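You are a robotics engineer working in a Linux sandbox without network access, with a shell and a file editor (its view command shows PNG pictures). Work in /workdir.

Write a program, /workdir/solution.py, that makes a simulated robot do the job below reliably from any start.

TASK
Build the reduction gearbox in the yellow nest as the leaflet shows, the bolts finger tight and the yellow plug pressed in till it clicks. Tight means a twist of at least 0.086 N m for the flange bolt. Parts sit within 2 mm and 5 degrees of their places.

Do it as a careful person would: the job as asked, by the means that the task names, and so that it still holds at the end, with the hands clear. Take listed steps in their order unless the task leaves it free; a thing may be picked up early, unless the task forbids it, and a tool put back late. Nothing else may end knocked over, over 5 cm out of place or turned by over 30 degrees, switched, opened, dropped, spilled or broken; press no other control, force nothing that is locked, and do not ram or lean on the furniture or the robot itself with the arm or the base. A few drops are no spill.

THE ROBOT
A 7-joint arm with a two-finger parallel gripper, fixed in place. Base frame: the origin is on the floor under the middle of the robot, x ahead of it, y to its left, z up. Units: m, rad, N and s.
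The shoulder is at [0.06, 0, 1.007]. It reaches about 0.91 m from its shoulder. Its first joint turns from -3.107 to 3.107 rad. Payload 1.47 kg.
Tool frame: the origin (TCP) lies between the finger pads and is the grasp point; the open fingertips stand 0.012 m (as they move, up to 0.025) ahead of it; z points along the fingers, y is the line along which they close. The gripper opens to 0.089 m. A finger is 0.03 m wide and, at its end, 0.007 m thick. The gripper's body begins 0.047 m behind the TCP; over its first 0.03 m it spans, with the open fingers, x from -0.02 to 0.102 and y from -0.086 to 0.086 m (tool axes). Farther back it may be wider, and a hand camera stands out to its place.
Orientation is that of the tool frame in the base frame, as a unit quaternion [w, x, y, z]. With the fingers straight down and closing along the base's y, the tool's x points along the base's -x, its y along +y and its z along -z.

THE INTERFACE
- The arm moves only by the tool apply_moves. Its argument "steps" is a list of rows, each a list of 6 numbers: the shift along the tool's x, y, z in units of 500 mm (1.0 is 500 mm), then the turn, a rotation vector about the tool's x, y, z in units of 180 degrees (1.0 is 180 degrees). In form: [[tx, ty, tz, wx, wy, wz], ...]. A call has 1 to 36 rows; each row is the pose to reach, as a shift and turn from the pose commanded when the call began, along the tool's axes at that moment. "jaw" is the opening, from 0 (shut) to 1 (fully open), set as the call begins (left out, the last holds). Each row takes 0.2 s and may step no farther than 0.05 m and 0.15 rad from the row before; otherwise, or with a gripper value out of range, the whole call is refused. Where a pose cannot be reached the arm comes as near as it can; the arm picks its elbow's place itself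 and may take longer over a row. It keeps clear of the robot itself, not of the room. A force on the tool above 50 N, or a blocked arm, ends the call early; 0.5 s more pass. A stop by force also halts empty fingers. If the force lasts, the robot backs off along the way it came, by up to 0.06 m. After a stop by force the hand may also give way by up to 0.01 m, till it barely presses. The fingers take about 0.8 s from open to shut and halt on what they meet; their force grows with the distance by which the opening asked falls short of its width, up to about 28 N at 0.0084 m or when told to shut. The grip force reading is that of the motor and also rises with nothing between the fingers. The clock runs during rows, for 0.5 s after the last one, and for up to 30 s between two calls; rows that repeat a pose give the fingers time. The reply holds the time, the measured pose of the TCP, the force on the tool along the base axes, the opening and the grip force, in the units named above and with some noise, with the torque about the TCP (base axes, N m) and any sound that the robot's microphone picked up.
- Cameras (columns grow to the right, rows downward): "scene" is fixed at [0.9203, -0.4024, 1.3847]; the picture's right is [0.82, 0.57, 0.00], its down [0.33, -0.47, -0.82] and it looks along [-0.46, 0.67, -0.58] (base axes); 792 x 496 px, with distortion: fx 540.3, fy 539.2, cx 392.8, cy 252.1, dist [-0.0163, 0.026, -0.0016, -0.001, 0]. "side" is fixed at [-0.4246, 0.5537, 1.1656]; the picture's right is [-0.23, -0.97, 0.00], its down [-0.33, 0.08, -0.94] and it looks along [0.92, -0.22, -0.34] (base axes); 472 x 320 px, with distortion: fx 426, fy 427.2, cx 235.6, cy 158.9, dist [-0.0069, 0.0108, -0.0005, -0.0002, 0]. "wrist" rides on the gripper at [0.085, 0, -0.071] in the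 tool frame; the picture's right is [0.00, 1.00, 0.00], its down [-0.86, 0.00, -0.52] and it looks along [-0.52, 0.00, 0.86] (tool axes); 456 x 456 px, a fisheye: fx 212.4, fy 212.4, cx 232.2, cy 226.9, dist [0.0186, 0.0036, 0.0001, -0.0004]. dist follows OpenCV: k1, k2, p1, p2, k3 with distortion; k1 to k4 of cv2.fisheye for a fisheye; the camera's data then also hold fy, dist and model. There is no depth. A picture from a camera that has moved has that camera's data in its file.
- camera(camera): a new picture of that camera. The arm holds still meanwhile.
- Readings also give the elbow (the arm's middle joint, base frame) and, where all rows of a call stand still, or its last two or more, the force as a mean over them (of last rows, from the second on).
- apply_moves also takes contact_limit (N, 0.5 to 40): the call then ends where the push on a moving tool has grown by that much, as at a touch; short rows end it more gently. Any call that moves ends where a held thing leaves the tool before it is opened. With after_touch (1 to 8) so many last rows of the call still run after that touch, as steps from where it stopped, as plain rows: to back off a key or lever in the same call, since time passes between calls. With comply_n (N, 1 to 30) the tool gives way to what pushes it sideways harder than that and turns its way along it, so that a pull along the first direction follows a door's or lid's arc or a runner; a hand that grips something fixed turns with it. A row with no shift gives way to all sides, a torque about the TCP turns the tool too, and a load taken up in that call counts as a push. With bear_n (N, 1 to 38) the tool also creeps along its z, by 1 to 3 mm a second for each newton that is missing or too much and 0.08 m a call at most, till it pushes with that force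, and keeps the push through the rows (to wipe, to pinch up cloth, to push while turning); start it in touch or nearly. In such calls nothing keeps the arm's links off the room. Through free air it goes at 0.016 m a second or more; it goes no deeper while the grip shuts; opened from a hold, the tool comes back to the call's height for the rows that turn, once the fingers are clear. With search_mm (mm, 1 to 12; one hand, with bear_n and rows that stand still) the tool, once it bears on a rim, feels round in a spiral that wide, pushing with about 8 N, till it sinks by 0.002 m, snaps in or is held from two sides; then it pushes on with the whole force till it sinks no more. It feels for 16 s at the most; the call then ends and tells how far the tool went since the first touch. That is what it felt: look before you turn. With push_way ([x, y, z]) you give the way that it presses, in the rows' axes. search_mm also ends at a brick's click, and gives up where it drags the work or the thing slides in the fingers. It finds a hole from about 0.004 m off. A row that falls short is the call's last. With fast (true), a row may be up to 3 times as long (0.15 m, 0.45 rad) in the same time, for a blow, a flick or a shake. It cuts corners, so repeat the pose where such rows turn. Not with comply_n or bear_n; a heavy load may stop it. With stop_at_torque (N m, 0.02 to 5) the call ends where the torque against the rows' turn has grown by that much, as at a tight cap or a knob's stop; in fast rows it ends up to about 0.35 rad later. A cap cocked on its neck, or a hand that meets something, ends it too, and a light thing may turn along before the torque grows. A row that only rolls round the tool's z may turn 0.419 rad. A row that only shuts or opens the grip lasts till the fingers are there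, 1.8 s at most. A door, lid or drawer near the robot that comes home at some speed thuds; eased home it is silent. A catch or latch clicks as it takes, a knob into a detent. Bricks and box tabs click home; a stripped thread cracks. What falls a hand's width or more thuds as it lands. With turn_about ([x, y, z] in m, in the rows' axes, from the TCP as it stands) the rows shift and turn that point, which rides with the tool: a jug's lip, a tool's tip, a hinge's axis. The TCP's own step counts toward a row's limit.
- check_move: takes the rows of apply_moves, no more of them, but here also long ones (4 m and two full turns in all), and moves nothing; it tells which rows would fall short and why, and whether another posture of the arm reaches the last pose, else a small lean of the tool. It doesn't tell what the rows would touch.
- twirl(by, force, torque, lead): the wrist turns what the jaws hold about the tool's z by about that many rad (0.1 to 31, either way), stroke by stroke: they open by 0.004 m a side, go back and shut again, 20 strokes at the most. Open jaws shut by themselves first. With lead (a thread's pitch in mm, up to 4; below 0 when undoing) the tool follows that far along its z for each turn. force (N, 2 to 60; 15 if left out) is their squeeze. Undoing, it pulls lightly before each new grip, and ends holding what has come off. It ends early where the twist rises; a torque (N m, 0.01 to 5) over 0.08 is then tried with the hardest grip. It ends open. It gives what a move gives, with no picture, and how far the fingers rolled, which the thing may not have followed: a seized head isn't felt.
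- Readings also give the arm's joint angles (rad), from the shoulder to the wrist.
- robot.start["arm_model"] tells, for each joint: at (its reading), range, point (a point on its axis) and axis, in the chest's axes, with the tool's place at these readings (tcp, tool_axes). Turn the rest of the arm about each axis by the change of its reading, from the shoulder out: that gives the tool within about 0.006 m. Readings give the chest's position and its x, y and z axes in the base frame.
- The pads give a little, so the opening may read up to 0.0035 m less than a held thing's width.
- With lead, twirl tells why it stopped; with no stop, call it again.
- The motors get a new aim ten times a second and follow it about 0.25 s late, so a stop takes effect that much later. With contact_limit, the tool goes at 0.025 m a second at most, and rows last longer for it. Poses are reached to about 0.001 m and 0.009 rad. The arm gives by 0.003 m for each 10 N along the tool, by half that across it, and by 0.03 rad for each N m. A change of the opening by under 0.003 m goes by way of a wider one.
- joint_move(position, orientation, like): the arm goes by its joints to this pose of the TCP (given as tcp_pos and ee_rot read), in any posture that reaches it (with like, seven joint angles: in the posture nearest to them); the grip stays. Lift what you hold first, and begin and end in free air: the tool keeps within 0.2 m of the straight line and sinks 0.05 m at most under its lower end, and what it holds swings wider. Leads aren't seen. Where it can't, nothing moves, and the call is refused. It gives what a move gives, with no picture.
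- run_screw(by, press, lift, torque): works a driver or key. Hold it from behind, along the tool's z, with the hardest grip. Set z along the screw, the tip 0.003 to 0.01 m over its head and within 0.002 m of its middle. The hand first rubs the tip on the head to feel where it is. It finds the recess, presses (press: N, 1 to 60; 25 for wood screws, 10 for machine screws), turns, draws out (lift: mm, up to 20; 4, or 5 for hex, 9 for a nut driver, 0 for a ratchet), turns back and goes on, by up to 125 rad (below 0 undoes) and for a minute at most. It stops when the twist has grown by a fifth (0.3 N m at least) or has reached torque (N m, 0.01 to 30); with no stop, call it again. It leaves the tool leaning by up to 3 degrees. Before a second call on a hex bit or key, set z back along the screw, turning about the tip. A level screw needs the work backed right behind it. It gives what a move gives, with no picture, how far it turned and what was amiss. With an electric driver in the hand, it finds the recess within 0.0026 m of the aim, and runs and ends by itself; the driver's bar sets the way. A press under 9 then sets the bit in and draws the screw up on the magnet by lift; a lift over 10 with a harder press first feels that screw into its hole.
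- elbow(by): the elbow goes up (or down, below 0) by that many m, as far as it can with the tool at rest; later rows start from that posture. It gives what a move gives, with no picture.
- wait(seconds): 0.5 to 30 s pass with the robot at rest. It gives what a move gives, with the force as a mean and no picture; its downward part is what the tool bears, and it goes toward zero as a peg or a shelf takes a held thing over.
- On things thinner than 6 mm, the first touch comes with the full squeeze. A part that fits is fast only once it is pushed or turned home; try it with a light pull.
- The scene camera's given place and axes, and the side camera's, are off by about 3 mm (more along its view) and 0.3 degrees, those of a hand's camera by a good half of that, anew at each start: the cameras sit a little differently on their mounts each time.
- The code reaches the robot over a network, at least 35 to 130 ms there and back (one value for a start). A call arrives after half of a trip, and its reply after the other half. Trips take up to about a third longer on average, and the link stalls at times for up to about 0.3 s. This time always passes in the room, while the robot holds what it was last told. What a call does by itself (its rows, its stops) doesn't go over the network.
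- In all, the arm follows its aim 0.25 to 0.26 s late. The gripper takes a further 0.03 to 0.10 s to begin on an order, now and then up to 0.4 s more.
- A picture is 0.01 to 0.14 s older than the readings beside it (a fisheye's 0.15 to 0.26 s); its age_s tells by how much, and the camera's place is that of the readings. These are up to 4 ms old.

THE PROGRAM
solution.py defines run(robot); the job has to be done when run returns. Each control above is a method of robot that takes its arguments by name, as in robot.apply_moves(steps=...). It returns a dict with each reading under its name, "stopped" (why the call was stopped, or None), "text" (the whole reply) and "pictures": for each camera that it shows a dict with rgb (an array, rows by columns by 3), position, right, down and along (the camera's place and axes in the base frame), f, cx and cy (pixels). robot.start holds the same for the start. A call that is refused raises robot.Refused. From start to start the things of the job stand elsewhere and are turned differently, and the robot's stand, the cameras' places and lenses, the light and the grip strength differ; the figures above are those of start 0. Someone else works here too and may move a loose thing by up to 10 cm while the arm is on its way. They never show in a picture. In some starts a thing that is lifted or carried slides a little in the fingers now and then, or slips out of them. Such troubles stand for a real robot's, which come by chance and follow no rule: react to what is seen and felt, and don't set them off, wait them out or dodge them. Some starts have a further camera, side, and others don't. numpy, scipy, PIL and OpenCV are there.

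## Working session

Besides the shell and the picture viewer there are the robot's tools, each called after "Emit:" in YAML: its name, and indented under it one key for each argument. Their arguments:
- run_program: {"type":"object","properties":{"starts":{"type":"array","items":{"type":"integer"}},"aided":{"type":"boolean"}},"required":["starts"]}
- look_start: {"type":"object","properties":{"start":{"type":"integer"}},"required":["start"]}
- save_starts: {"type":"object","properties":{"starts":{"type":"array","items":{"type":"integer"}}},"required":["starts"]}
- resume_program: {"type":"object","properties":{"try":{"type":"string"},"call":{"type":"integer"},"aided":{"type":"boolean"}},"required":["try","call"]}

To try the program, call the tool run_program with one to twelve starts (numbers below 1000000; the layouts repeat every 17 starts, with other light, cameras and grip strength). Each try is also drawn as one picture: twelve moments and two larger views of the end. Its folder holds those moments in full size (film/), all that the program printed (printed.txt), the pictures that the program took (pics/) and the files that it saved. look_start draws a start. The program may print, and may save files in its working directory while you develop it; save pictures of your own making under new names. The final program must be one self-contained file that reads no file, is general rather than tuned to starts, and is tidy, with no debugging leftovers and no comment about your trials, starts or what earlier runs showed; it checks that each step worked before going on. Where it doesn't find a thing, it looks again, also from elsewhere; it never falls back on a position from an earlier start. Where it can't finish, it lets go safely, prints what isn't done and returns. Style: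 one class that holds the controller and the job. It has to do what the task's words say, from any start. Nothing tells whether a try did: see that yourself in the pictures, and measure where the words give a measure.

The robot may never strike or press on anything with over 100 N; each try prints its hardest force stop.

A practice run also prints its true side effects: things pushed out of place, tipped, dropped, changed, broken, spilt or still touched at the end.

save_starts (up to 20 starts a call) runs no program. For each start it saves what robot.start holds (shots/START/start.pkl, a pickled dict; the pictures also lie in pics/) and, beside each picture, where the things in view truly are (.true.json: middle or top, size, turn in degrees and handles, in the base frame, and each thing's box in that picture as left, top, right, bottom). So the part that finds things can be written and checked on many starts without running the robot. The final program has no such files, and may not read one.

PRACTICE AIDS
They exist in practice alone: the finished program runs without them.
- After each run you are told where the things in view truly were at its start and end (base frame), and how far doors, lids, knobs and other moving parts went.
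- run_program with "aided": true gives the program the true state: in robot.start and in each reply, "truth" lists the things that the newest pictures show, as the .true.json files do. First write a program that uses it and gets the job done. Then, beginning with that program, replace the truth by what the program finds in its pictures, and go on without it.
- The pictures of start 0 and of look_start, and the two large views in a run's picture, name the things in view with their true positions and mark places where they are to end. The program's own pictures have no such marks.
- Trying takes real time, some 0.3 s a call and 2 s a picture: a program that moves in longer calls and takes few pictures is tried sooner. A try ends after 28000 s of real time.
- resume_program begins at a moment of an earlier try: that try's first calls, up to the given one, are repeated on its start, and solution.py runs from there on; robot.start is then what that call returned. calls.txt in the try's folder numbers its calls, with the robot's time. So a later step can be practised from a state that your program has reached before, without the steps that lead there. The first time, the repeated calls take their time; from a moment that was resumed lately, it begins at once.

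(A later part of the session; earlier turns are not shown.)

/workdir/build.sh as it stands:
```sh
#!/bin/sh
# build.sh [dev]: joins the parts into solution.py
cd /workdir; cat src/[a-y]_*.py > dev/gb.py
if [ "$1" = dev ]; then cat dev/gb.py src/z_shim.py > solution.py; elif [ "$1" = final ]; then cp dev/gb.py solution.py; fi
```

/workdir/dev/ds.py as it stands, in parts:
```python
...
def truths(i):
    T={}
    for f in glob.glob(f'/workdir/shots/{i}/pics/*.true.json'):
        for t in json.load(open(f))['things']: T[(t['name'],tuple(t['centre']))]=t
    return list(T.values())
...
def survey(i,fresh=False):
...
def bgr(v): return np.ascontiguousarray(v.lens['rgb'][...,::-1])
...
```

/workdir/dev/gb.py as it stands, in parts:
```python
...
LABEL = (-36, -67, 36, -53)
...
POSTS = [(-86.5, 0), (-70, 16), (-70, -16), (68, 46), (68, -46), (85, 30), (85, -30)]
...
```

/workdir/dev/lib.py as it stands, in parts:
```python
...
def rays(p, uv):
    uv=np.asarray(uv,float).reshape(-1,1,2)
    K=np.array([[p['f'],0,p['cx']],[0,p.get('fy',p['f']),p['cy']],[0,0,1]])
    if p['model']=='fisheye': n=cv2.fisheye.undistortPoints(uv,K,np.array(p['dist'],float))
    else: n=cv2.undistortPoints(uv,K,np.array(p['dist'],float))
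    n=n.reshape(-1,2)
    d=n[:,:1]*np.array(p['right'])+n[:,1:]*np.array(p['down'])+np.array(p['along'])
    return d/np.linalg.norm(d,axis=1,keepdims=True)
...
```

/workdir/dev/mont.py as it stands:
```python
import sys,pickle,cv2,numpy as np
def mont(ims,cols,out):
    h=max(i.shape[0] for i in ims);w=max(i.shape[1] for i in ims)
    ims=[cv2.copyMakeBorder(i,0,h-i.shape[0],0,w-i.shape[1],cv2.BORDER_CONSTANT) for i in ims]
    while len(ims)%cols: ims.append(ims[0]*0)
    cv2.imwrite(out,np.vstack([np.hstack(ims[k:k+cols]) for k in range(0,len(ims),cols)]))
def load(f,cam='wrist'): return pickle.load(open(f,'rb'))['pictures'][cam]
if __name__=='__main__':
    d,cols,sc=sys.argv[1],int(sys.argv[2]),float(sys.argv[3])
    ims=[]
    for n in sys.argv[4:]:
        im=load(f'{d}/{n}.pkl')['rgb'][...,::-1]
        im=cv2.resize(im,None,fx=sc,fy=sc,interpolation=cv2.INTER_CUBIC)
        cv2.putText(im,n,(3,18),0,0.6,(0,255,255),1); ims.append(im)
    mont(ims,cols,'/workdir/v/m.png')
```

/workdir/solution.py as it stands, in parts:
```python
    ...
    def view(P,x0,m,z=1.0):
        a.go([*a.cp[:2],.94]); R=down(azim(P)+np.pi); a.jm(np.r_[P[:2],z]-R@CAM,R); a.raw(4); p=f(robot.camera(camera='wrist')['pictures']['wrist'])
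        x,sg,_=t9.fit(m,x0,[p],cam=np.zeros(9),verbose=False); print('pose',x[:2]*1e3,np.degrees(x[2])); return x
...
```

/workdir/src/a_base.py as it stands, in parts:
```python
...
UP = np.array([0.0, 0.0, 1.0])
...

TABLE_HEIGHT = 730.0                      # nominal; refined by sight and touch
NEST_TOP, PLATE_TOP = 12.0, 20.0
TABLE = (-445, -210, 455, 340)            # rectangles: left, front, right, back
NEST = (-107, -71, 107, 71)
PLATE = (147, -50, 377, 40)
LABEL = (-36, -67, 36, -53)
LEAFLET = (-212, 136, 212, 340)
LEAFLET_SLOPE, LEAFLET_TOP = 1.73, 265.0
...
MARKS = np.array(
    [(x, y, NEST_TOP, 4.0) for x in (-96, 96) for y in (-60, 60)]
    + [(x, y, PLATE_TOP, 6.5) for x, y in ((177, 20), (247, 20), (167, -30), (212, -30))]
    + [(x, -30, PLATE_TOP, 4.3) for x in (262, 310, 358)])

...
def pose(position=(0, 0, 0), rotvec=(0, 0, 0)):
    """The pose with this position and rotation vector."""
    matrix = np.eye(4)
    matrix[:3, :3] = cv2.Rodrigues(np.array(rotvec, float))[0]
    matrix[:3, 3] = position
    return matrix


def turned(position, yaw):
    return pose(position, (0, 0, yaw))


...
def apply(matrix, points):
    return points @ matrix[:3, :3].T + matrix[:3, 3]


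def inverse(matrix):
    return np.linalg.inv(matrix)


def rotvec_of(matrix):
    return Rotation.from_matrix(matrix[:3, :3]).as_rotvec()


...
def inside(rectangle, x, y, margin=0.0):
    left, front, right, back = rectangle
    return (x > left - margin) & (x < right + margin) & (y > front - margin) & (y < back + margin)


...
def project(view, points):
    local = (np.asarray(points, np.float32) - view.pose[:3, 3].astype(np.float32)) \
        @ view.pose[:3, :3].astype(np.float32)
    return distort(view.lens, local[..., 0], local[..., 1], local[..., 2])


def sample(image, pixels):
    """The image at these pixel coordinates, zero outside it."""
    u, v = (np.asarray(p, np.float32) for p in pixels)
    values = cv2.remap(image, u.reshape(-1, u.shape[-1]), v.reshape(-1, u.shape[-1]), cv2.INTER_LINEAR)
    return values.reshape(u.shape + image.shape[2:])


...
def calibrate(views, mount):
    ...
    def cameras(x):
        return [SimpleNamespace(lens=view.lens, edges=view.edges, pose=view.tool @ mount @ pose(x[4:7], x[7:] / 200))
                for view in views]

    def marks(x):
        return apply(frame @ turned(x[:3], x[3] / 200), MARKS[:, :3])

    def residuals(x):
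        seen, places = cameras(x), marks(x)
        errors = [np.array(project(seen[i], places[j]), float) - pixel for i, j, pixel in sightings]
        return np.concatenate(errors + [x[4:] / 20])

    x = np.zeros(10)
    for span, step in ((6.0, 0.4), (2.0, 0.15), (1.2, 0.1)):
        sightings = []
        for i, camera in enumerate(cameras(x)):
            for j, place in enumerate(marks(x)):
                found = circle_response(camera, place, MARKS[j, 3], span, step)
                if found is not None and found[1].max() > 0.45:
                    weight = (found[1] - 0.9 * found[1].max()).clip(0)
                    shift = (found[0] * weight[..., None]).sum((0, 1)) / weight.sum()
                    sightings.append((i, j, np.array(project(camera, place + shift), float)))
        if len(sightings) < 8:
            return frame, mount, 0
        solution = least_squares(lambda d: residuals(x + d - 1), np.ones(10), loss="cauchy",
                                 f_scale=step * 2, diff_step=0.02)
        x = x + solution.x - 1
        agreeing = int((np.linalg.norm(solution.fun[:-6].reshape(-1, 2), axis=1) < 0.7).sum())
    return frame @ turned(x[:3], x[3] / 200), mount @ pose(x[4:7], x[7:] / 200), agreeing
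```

```bash
cd /workdir; python3 - <<'E'
import re
s=open('src/a_base.py').read()
s=s.replace("TABLE_HEIGHT = 730.0                      # nominal; refined by sight and touch","TABLE_HEIGHT = 730.0")
s=s.replace("NEST_TOP, PLATE_TOP = 12.0, 20.0","NEST_TOP, PLATE_TOP = 12.0, 21.7")
s=s.replace("PLATE = (147, -50, 377, 40)","PLATE = (147, -51, 377, 39)")
s=s.replace("((177, 20), (247, 20), (167, -30), (212, -30))","((177, 19), (247, 19), (167, -31), (212, -31))")
s=s.replace("[(x, -30, PLATE_TOP, 4.3)","[(x, -31, PLATE_TOP, 4.3)")
s=s.replace("[(x, y, NEST_TOP, 4.0) for x in (-96, 96)","[(x, y, NEST_TOP + 0.2, 4.0) for x in (-96, 96)")
s=s.replace("mount @ pose(x[4:7], x[7:] / 200))\n","mount @ pose(x[3:6], x[6:] / 200))\n")
s=s.replace("return apply(frame @ turned(x[:3], x[3] / 200), MARKS[:, :3])","return apply(frame @ turned((x[0], x[1], 0), x[2] / 200), MARKS[:, :3])")
s=s.replace("errors + [x[4:] / 20]","errors + [x[3:] / 20]").replace("x = np.zeros(10)","x = np.zeros(9)").replace("np.ones(10), loss","np.ones(9), loss")
s=s.replace("return frame @ turned(x[:3], x[3] / 200), mount @ pose(x[4:7], x[7:] / 200), agreeing","return frame @ turned((x[0], x[1], 0), x[2] / 200), mount @ pose(x[3:6], x[6:] / 200), agreeing")
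open('src/a_base.py','w').write(s)
E
./build.sh; python3 dev/ds.py | tail -17
cat > dev/t22.py <<'E'
from ds import *
def ortho(v,z,x0=-520,x1=520,y0=-260,y1=380,s=0.6):
    x,y=np.meshgrid(np.arange(x0,x1,s),np.arange(y1,y0,-s)); P=np.dstack([x,y,0*x+z]); px=project(v,P)
    d=np.linalg.norm(P-v.pose[:3,3],axis=2)
    return sample(v.lens['rgb'],px).astype(np.float32),sample(v.mask,px)/d**6
F,m,V=survey(int(sys.argv[1])); A=0;W=0
for v in V:
    im,w=ortho(v,0); A=A+im*w[...,None]; W=W+w
im=(A/(W[...,None]+1e-30)).astype(np.uint8)[...,::-1].copy()
for r in (TABLE,NEST,PLATE,LEAFLET): cv2.rectangle(im,(int((r[0]+520)/.6),int((380-r[1])/.6)),(int((r[2]+520)/.6),int((380-r[3])/.6)),(0,0,255),1)
cv2.imwrite('v/m.png',im)
E
python3 dev/t22.py 8
```

```text
0 n 53 shift [0.05 4.61 0.  ] frame [550.3  366.23 730.  ] -45.05 mount [ 0.69  0.45 -1.46] [0.38 1.02 0.64] 3.6
1 n 62 shift [ 5.61 -4.87  0.  ] frame [373.52 401.59 730.  ] -45.03 mount [ 1.64  0.4  -2.27] [-1.81  1.06 -3.25] 2.6
2 n 62 shift [7.87 4.04 0.  ] frame [444.09 401.58 730.  ] -45.06 mount [1.43 1.46 1.17] [-0.43  1.75  2.91] 2.4
3 n 60 shift [ 4.88 13.31  0.  ] frame [408.81 507.75 730.  ] -45.07 mount [-0.87  1.24 -3.17] [-1.18  3.04 -3.23] 2.1
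4 n 59 shift [4.13 4.69 0.  ] frame [302.73 401.59 730.  ] -45.01 mount [3.08 0.16 1.38] [-0.86  1.83  1.14] 2.3
5 n 57 shift [2.87 3.59 0.  ] frame [373.56 401.51 730.  ] -45.08 mount [ 1.49 -0.49  0.26] [-1.39  2.   -0.19] 2.4
6 n 56 shift [-6.55  8.72  0.  ] frame [373.53 330.8  730.  ] -45.02 mount [1.   2.03 3.1 ] [ 1.74 -0.17 -1.77] 2.4
7 n 59 shift [-10.95  20.89   0.  ] frame [444.03 401.51 730.  ] -45.0 mount [-0.64  0.5   2.73] [-1.62 -0.84 -1.45] 2.2
8 n 57 shift [12.51 -0.63  0.  ] frame [373.41 401.71 730.  ] -45.02 mount [ 1.38 -0.14  0.11] [-5.79  0.74 -0.44] 2.5
9 n 57 shift [0.06 4.07 0.  ] frame [498.07  69.94 730.  ] -90.0 mount [ 0.5   0.64 -0.69] [-2.01  1.06  3.15] 2.7
10 n 56 shift [-4.38  7.78  0.  ] frame [373.41 401.6  730.  ] -45.0 mount [ 0.7  -1.79  1.25] [-6.43 -3.18  1.15] 2.3
11 n 60 shift [-10.04  -2.14   0.  ] frame [497.86 170.04 730.  ] -90.02 mount [-0.16  2.5  -0.66] [1.02 0.75 2.34] 2.7
12 n 58 shift [-5.65  1.6   0.  ] frame [338.13 366.13 730.  ] -45.05 mount [-1.04  0.66 -1.83] [0.04 0.88 2.97] 2.7
13 n 58 shift [-7.48 -1.96  0.  ] frame [444.32 330.9  730.  ] -45.02 mount [0.03 0.9  0.29] [-2.54  1.28  3.3 ] 2.7
14 n 58 shift [-9.96 12.78  0.  ] frame [338.   366.08 730.  ] -45.0 mount [-0.28 -0.17  0.81] [ 1.03  4.27 -1.9 ] 2.8
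15 n 58 shift [-9.24 -1.26  0.  ] frame [302.57 401.65 730.  ] -44.97 mount [-0.03  1.25  1.91] [-3.32  3.24 -1.09] 2.6
16 n 62 shift [ 1.   19.05  0.  ] frame [444.18 330.77 730.  ] -45.04 mount [ 0.71  1.6  -3.48] [1.2  0.8  2.26] 2.9
```

View /workdir/v/m.png

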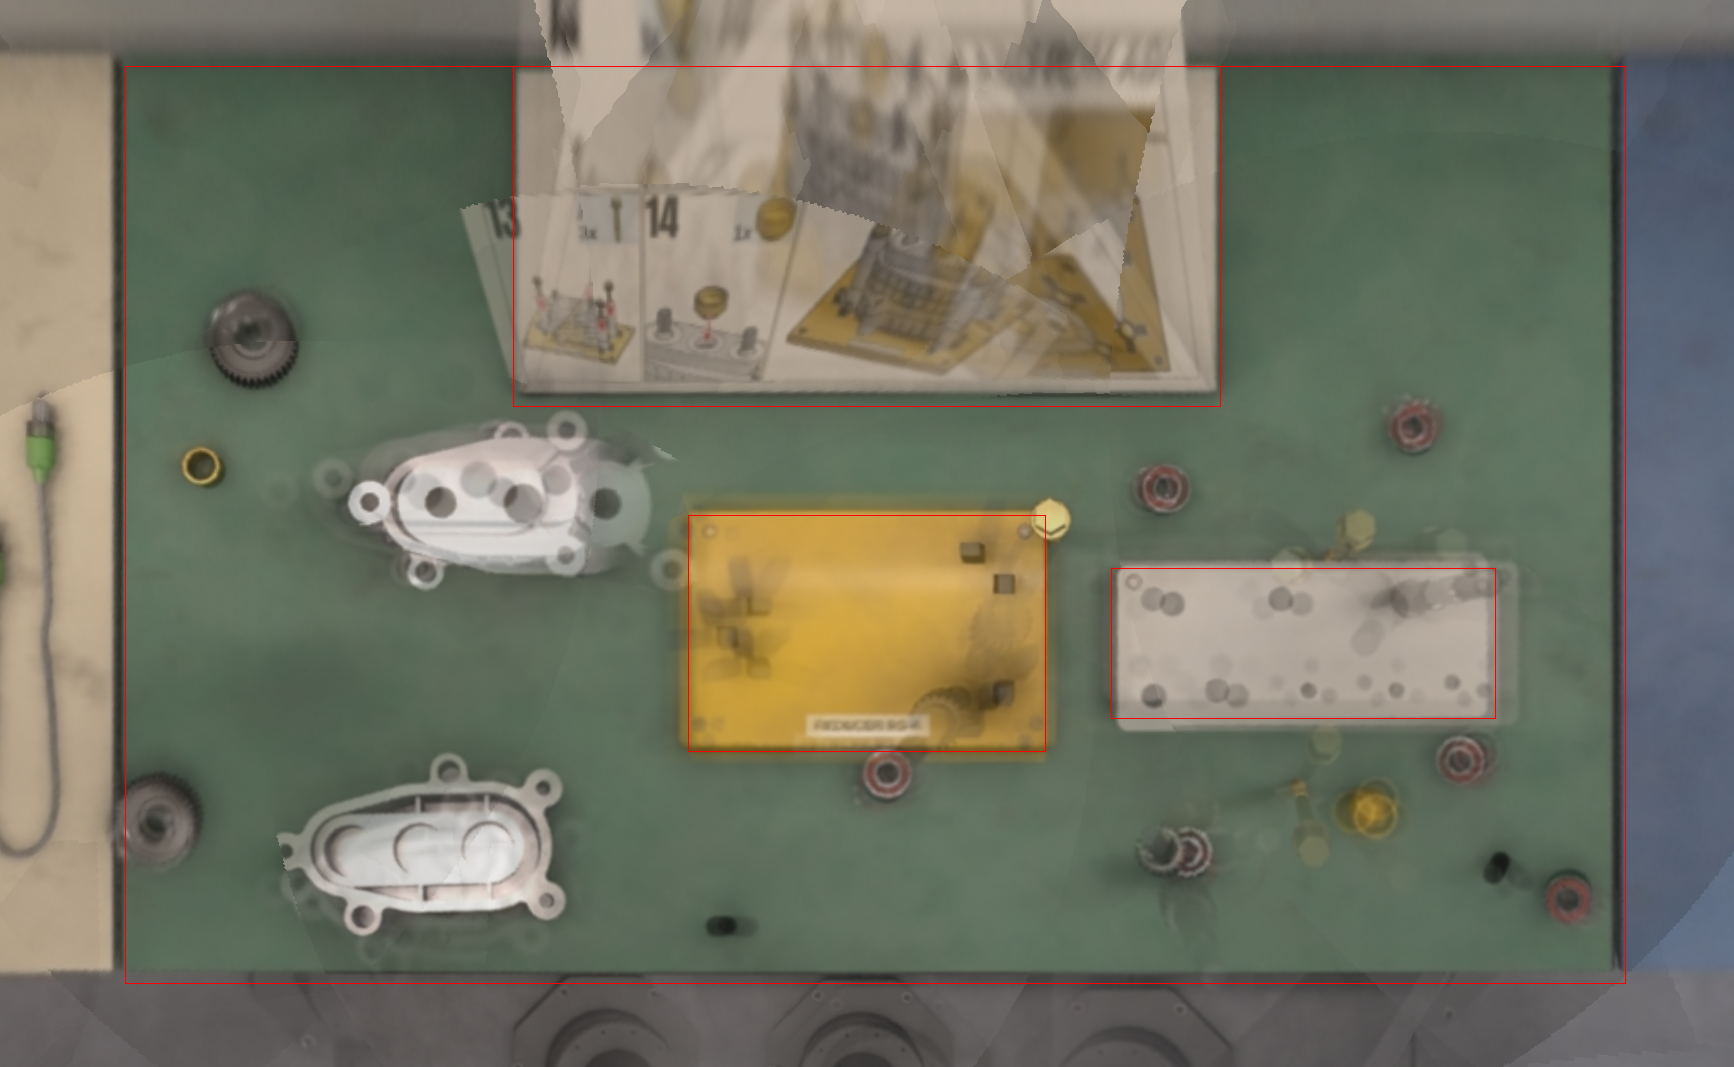

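```bash
cd /workdir; cat > dev/t23.py <<'E'
from ds import *
def ortho(v,z,x0,x1,y0,y1,s):
    x,y=np.meshgrid(np.arange(x0,x1,s),np.arange(y1,y0,-s)); P=np.dstack([x,y,0*x+z]); px=project(v,P)
    d=np.linalg.norm(P-v.pose[:3,3],axis=2)
    return sample(v.lens['rgb'],px).astype(np.float32),sample(v.mask,px)/d**4
out=[]
for z,(x0,x1,y0,y1) in ((12,(-125,125,-85,85)),(21.7,(137,387,-85,85)),(29,(-125,125,-85,85)),(12,(-125,125,-85,85))):
    A=0;W=0;s=.28
    for i in ((0,2,4,9,11,13,16) if len(out)<3 else (8,)):
        F,m,V=survey(i)
        for v in V:
            im,w=ortho(v,z,x0,x1,y0,y1,s); A=A+im*w[...,None]; W=W+w
    im=(A/(W[...,None]+1e-30)).astype(np.uint8)[...,::-1].copy()
    f=lambda x,y:(int(round((x-x0)/s)),int(round((y1-y)/s)))
    for r in (NEST,PLATE,LABEL): cv2.rectangle(im,f(*r[:2]),f(*r[2:]),(0,0,255),1)
    for p in POSTS: cv2.rectangle(im,f(p[0]-5,p[1]-5),f(p[0]+5,p[1]+5),(255,0,0),1)
    out.append(im)
mont(out,2,'v/m.png')
E
python3 dev/t23.py
```

```text
(no output)
```

View /workdir/v/m.png

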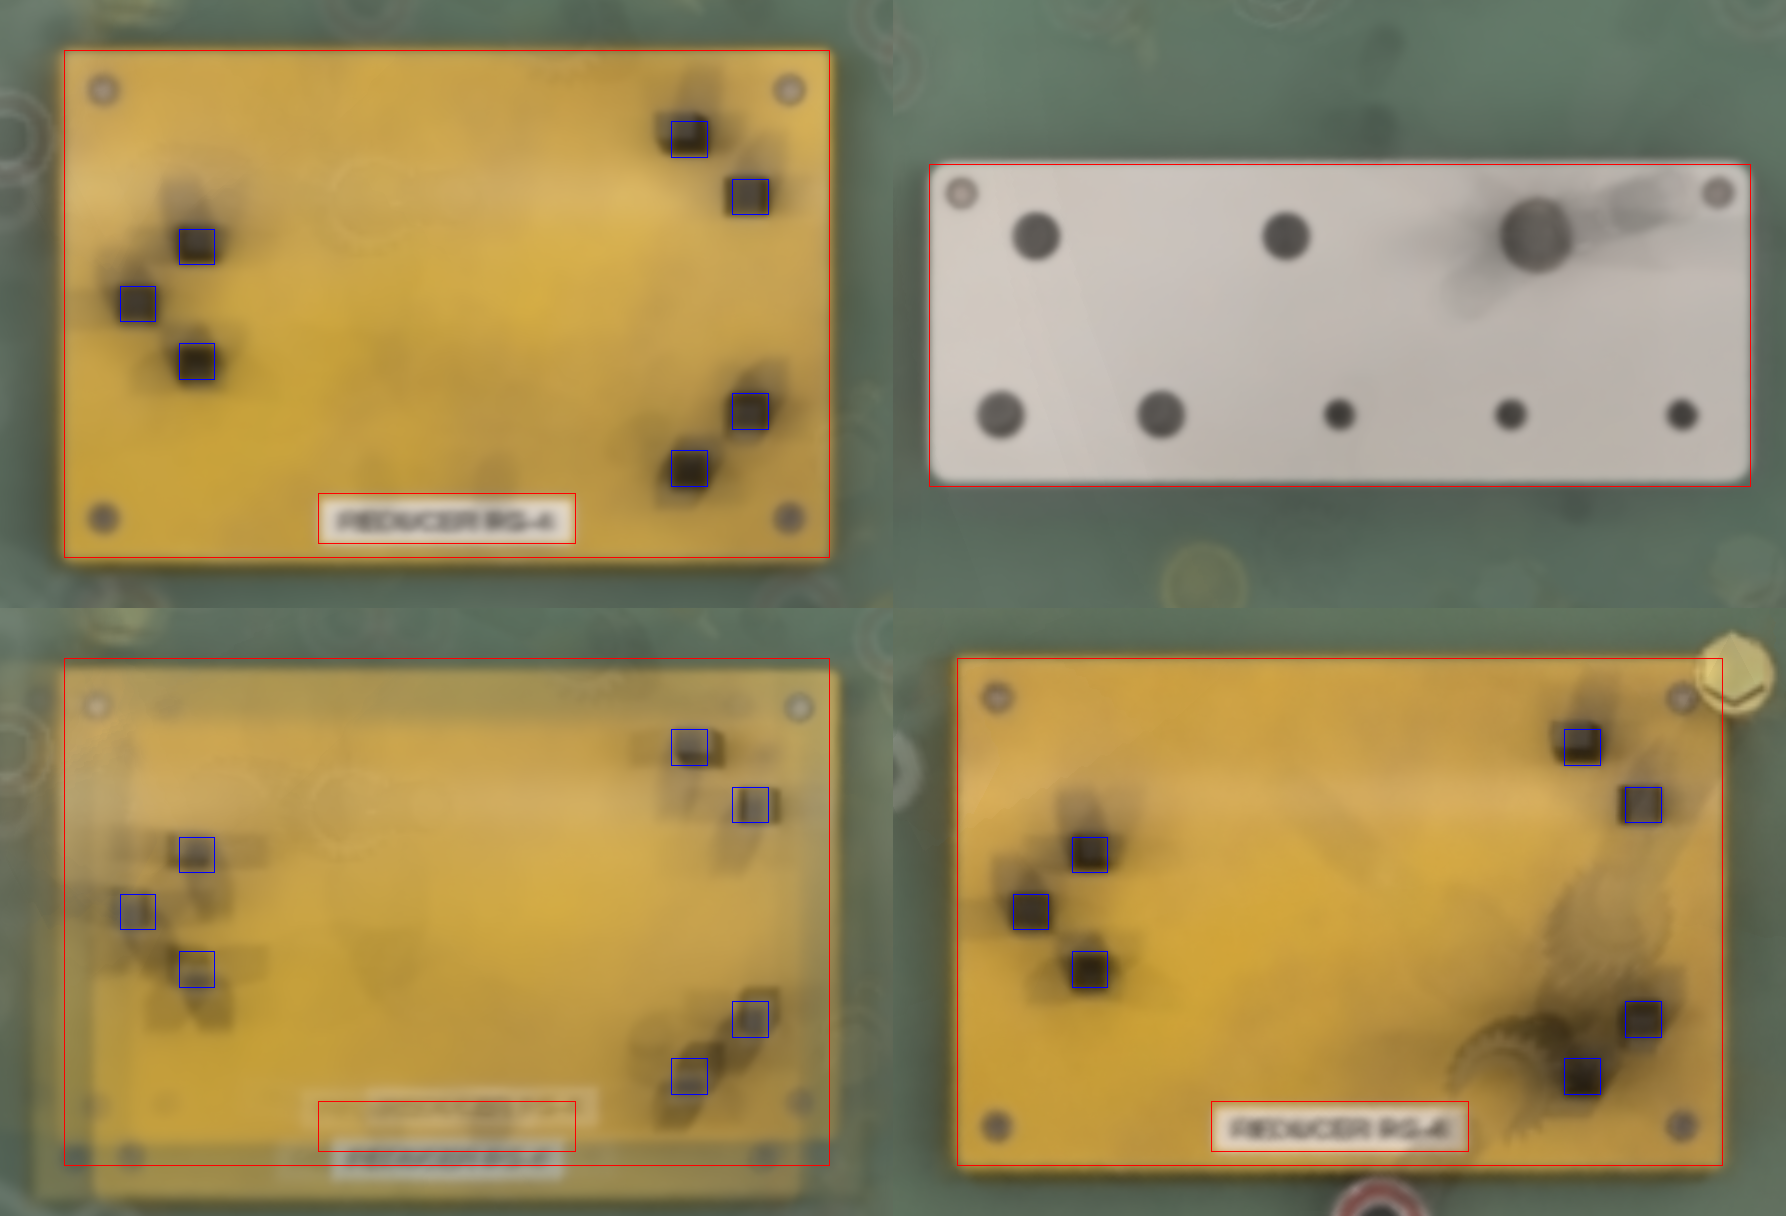

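```bash
cd /workdir; sed -i 's/^TABLE = (-445, -210, 455, 340) /TABLE = (-447, -203, 447, 342) /; s/^LEAFLET = (-212, 136, 212, 340)/LEAFLET = (-211, 142, 211, 345)/' src/a_base.py
cat > src/b_parts.py <<'E'

# ------------------------------------------------------------------ the parts

STEEL, BLACK, BRASS, YELLOW, RED, SHADE, HOLE = range(7)
POCKETS = {"input": -37.5, "middle": 0.0, "drive": 37.5}
BOLT_HOLES = [(-70, 0), (68, 30), (68, -30)]
DOWEL_HOLES = [(18, 40), (-30, -36)]


def lathe(*sections):
    """A round part from sections (radius, from, to, colour); later ones show on earlier ones."""
    return [(0, 0, *section) for section in sections]


def posts(places, *section):
    return [(x, y, *section) for x, y in places]


def shell(inset, *section):
    """The pear-shaped outline that case and cover share."""
    return [(x, 0, min(34.0, 34 + 0.24 * x) - inset, *section) for x in np.linspace(-37.5, 37.5, 9)]


# Every part is a union of upright cylinders (x, y, radius, from, to, colour) standing on z = 0.
SHAPES = {kind: np.array(cylinders, np.float32) for kind, cylinders in {
    "case": shell(0, 0, 26, STEEL) + posts(BOLT_HOLES, 10, 0, 26, STEEL) + posts(DOWEL_HOLES, 9.5, 0, 26, STEEL)
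    + shell(6, 25, 26, SHADE) + posts(BOLT_HOLES, 3.9, 25, 26, HOLE) + posts(DOWEL_HOLES, 6.1, 25, 26, HOLE),
    "cover": shell(0.5, 0, 50, STEEL) + posts(BOLT_HOLES, 9.5, 0, 54, STEEL) + posts(DOWEL_HOLES, 9.5, 0, 17, STEEL)
    + posts([(x, 0) for x in np.linspace(-37.5, 37.5, 9)], 19.5, 50, 54, SHADE)
    + posts(BOLT_HOLES, 4.4, 53, 54, HOLE) + posts([(-37.5, 0), (37.5, 0)], 7.2, 53, 54, HOLE)
    + lathe((9, 53, 54, HOLE)) + posts(DOWEL_HOLES, 6.1, 16, 17, HOLE),
    "bearing": lathe((14, 0, 12, STEEL), (12.3, 0, 12, RED), (7.6, 0, 12, STEEL), (6, 0, 12, HOLE)),
    "gear": lathe((24.4, 0, 12, STEEL), (7.5, 0, 12, HOLE)),
    "spacer": lathe((10.5, 0, 18, BRASS), (7.6, 0, 18, HOLE)),
    "dowel": lathe((6, 0, 22, BLACK)),
    "plug": lathe((9, 0, 6, YELLOW), (12.5, 6, 16, YELLOW), (10, 15, 16, YELLOW)),
    "bolt": lathe((3.8, 0, 60, BRASS), (8.5, 60, 62, BRASS), (6.8, 62, 71, BRASS)),
    "layshaft": lathe((6, 0, 11, STEEL), (8.7, 11, 32, STEEL), (13, 14, 28, STEEL), (7.5, 32, 46, STEEL),
                      (6, 46, 57, STEEL)),
    "input shaft": lathe((6, 0, 11, STEEL), (8.7, 11, 46, STEEL), (13, 30, 43, STEEL), (6, 46, 70, STEEL),
                         (5.5, 70, 88, STEEL)),
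    "drive shaft": lathe((6, 0, 12, STEEL), (10.5, 12, 15, STEEL), (7.5, 15, 46, STEEL), (6, 46, 70, STEEL),
                         (5.3, 70, 88, BLACK)),
}.items()}
COUNTS = {kind: {"bearing": 6, "gear": 2, "dowel": 2, "bolt": 3}.get(kind, 1) for kind in SHAPES}
CASTINGS = ("case", "cover")
# How a part rests on its side: the height of its foot's middle and the slope of its axis.
ON_ITS_SIDE = {"bearing": (14, 0), "spacer": (10.5, 0), "dowel": (6, 0), "plug": (12.5, 0), "bolt": (3.8, 0.078),
               "layshaft": (12, 0), "input shaft": (12, 0), "drive shaft": (11.4, -0.07)}


def length_of(kind):
    return float(SHAPES[kind][:, 4].max())


def radius_of(kind):
    return float((np.hypot(*SHAPES[kind][:, :2].T) + SHAPES[kind][:, 2]).max())


class Thing:
    """A part; its pose has the origin at its foot and z along its axis."""

    def __init__(self, kind, place):
        self.kind, self.pose = kind, place
        self.shape = SHAPES[kind]

    @property
    def centre(self):
        return apply(self.pose, UP * length_of(self.kind) / 2)

    @property
    def tilt(self):
        return np.arccos(np.clip(self.pose[2, 2], -1, 1))

    def moved(self, motion):
        return Thing(self.kind, motion @ self.pose)


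def cast(shape, origin, directions):
    """How far each ray goes before it meets the shape (inf if never), and which cylinder it meets."""
    x, y, radius, bottom, top = shape[:, :5].T
    ox, oy = origin[0] - x, origin[1] - y
    dx, dy, dz = directions.T[..., None] + 1e-7
    a, b = dx * dx + dy * dy, dx * ox + dy * oy
    square = b * b - a * (ox * ox + oy * oy - radius * radius)
    root = np.sqrt(square.clip(0))
    low, high = (bottom - origin[2]) / dz, (top - origin[2]) / dz
    enter = np.maximum((-b - root) / a, np.minimum(low, high))
    leave = np.minimum((root - b) / a, np.maximum(low, high))
    enter = np.where((square > 0) & (enter < leave) & (enter > 0), enter - 1e-3 * np.arange(len(x)), np.inf)
    return enter.min(1), enter.argmin(1)


def distance_to(thing, origin, directions):
    return cast(thing.shape, apply(inverse(thing.pose), origin), directions @ thing.pose[:3, :3])


def silhouette(view, thing, limit=np.inf):
    """At most about limit of the pixels that show the thing.

    Returns their rows, columns, points and colours, and how many pixels each stands for.
    """
    x, y, radius, bottom, top = thing.shape[:, :5].T
    box = [(a, b, c) for a in np.linspace((x - radius).min(), (x + radius).max(), 3)
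           for b in np.linspace((y - radius).min(), (y + radius).max(), 3)
           for c in np.linspace(bottom.min(), top.max(), 3)]
    u, v = project(view, apply(thing.pose, np.array(box)))
    left, right = np.clip([u.min() - 1, u.max() + 2], 0, view.mask.shape[1]).astype(int)
    upper, lower = np.clip([v.min() - 1, v.max() + 2], 0, view.mask.shape[0]).astype(int)
    stride = int(np.sqrt((right - left) * (lower - upper) / limit)) + 1
    rows, columns = np.mgrid[upper:lower:stride, left:right:stride].reshape(2, -1)
    directions = view.rays[rows, columns] @ view.pose[:3, :3].T.astype(np.float32)
    distance, index = distance_to(thing, view.pose[:3, 3], directions)
    hit = np.isfinite(distance)
    points = view.pose[:3, 3] + directions[hit] * distance[hit, None]
    return rows[hit], columns[hit], points, thing.shape[index[hit], 5].astype(int), stride * stride
E
./build.sh
cat >> dev/ds.py <<'E'
NAMES={'lower reducer case':'case','reducer cover':'cover','sealed ball bearing':'bearing','splined input shaft':'input shaft','short layshaft':'layshaft','plain drive shaft':'drive shaft','reducer gear':'gear','brass spacer tube':'spacer','black dowel':'dowel'}
def true_things(T,F):
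    out=[]
    for t in T:
        k=NAMES.get(t['name'])
        if not k: continue
        c=apply(inverse(F),np.array(t['centre'])*1e3); yaw=np.radians(t['yaw'])-rotvec_of(F)[2]
        P=turned(c,yaw if k in CASTINGS else 0)@pose((1,-2,0) if k in CASTINGS else (0,0,0))@pose((0,0,-length_of(k)/2))
        th=Thing(k,P); th.true_tilt=t.get('tilt',0); th.c=c; out.append(th)
    return out
E
cat > dev/t24.py <<'E'
from ds import *
H={c:[] for c in range(5)}; tab=[]
for i in range(17):
    F,m,V=survey(i); TT=[t for t in true_things(truths(i),F) if t.true_tilt<5]
    row=[]
    for v in V:
        L=np.log(v.lens['rgb']+6.0); f=np.dstack([L[...,0]-L[...,1],L[...,2]-L[...,1],L.mean(2)])
        d=v.rays@v.pose[:3,:3].T; P=v.pose[:3,3]+d*(-v.pose[2,3]/np.minimum(d[...,2:],-1e-3))
        t=inside(TABLE,P[...,0],P[...,1],-5)&(v.mask>0)&(f[...,0]<-.12); g=np.median(f[t],0); row.append(g)
        for th in TT:
            if np.linalg.norm(th.centre-v.pose[:3,3])>330: continue
            r,c,p,col,_=silhouette(v,th,600); ok=v.mask[r,c]>0
            for k in range(5): H[k].append((f[r,c]-[0,0,g[2]])[ok&(col==k)][::(4 if th.kind in CASTINGS else 1)])
    row=np.array(row); print(i,row.mean(0),row.std(0))
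for k in H:
    a=np.vstack(H[k])
    if len(a): print(k,len(a)); print(np.percentile(a,[5,25,50,75,95],axis=0).T)
F,m,V=survey(8); out=[]
for v in [V[k] for k in (1,2,5,7)]:
    im=bgr(v)
    for th in true_things(truths(8),F):
        r,c,p,col,_=silhouette(v,th); M=np.zeros(im.shape[:2],np.uint8); M[r,c]=col+1
        im[(cv2.dilate(M,np.ones((2,2)))!=M)]=(255,0,255)
    out.append(cv2.resize(im,None,fx=2,fy=2)[:720])
mont(out,2,'v/m.png')
E
python3 dev/t24.py
```

```text
0 [-0.18 -0.14  4.83] [0.01 0.   0.04]
1 [-0.22 -0.11  4.62] [0.01 0.   0.03]
2 [-0.16 -0.15  4.78] [0.   0.   0.05]
3 [-0.14 -0.17  4.46] [0.   0.   0.05]
4 [-0.23 -0.12  4.69] [0.01 0.   0.04]
5 [-0.17 -0.14  4.45] [0.01 0.   0.06]
6 [-0.18 -0.15  4.59] [0.01 0.   0.04]
7 [-0.2  -0.14  4.53] [0.01 0.   0.04]
8 [-0.16 -0.17  4.62] [0.01 0.   0.05]
9 [-0.19 -0.13  4.6 ] [0.01 0.   0.05]
10 [-0.19 -0.22  4.73] [0.01 0.01 0.05]
11 [-0.17 -0.16  4.58] [0.01 0.   0.06]
12 [-0.19 -0.15  4.61] [0.   0.   0.06]
13 [-0.17 -0.14  4.52] [0.01 0.   0.06]
14 [-0.19 -0.13  4.44] [0.01 0.   0.03]
15 [-0.17 -0.15  4.64] [0.01 0.   0.04]
16 [-0.18 -0.14  4.56] [0.01 0.   0.04]
0 56362
[[-0.19 -0.03  0.03  0.06  0.16]
 [-0.2  -0.1  -0.06 -0.03  0.  ]
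 [-0.86 -0.37 -0.05  0.25  0.75]]
1 18676
[[-0.19 -0.12 -0.03  0.08  0.22]
 [-0.73 -0.18 -0.11 -0.06  0.  ]
 [-1.39 -1.08 -0.84 -0.44 -0.01]]
2 6021
[[-0.16 -0.08  0.03  0.08  0.14]
 [-0.66 -0.49 -0.39 -0.31 -0.2 ]
 [-0.85 -0.67 -0.21  0.19  0.54]]
4 14583
[[ 0.09  0.18  0.28  0.37  0.48]
 [-0.1  -0.06 -0.04 -0.02  0.01]
 [-0.24 -0.13 -0.01  0.21  0.6 ]]
```

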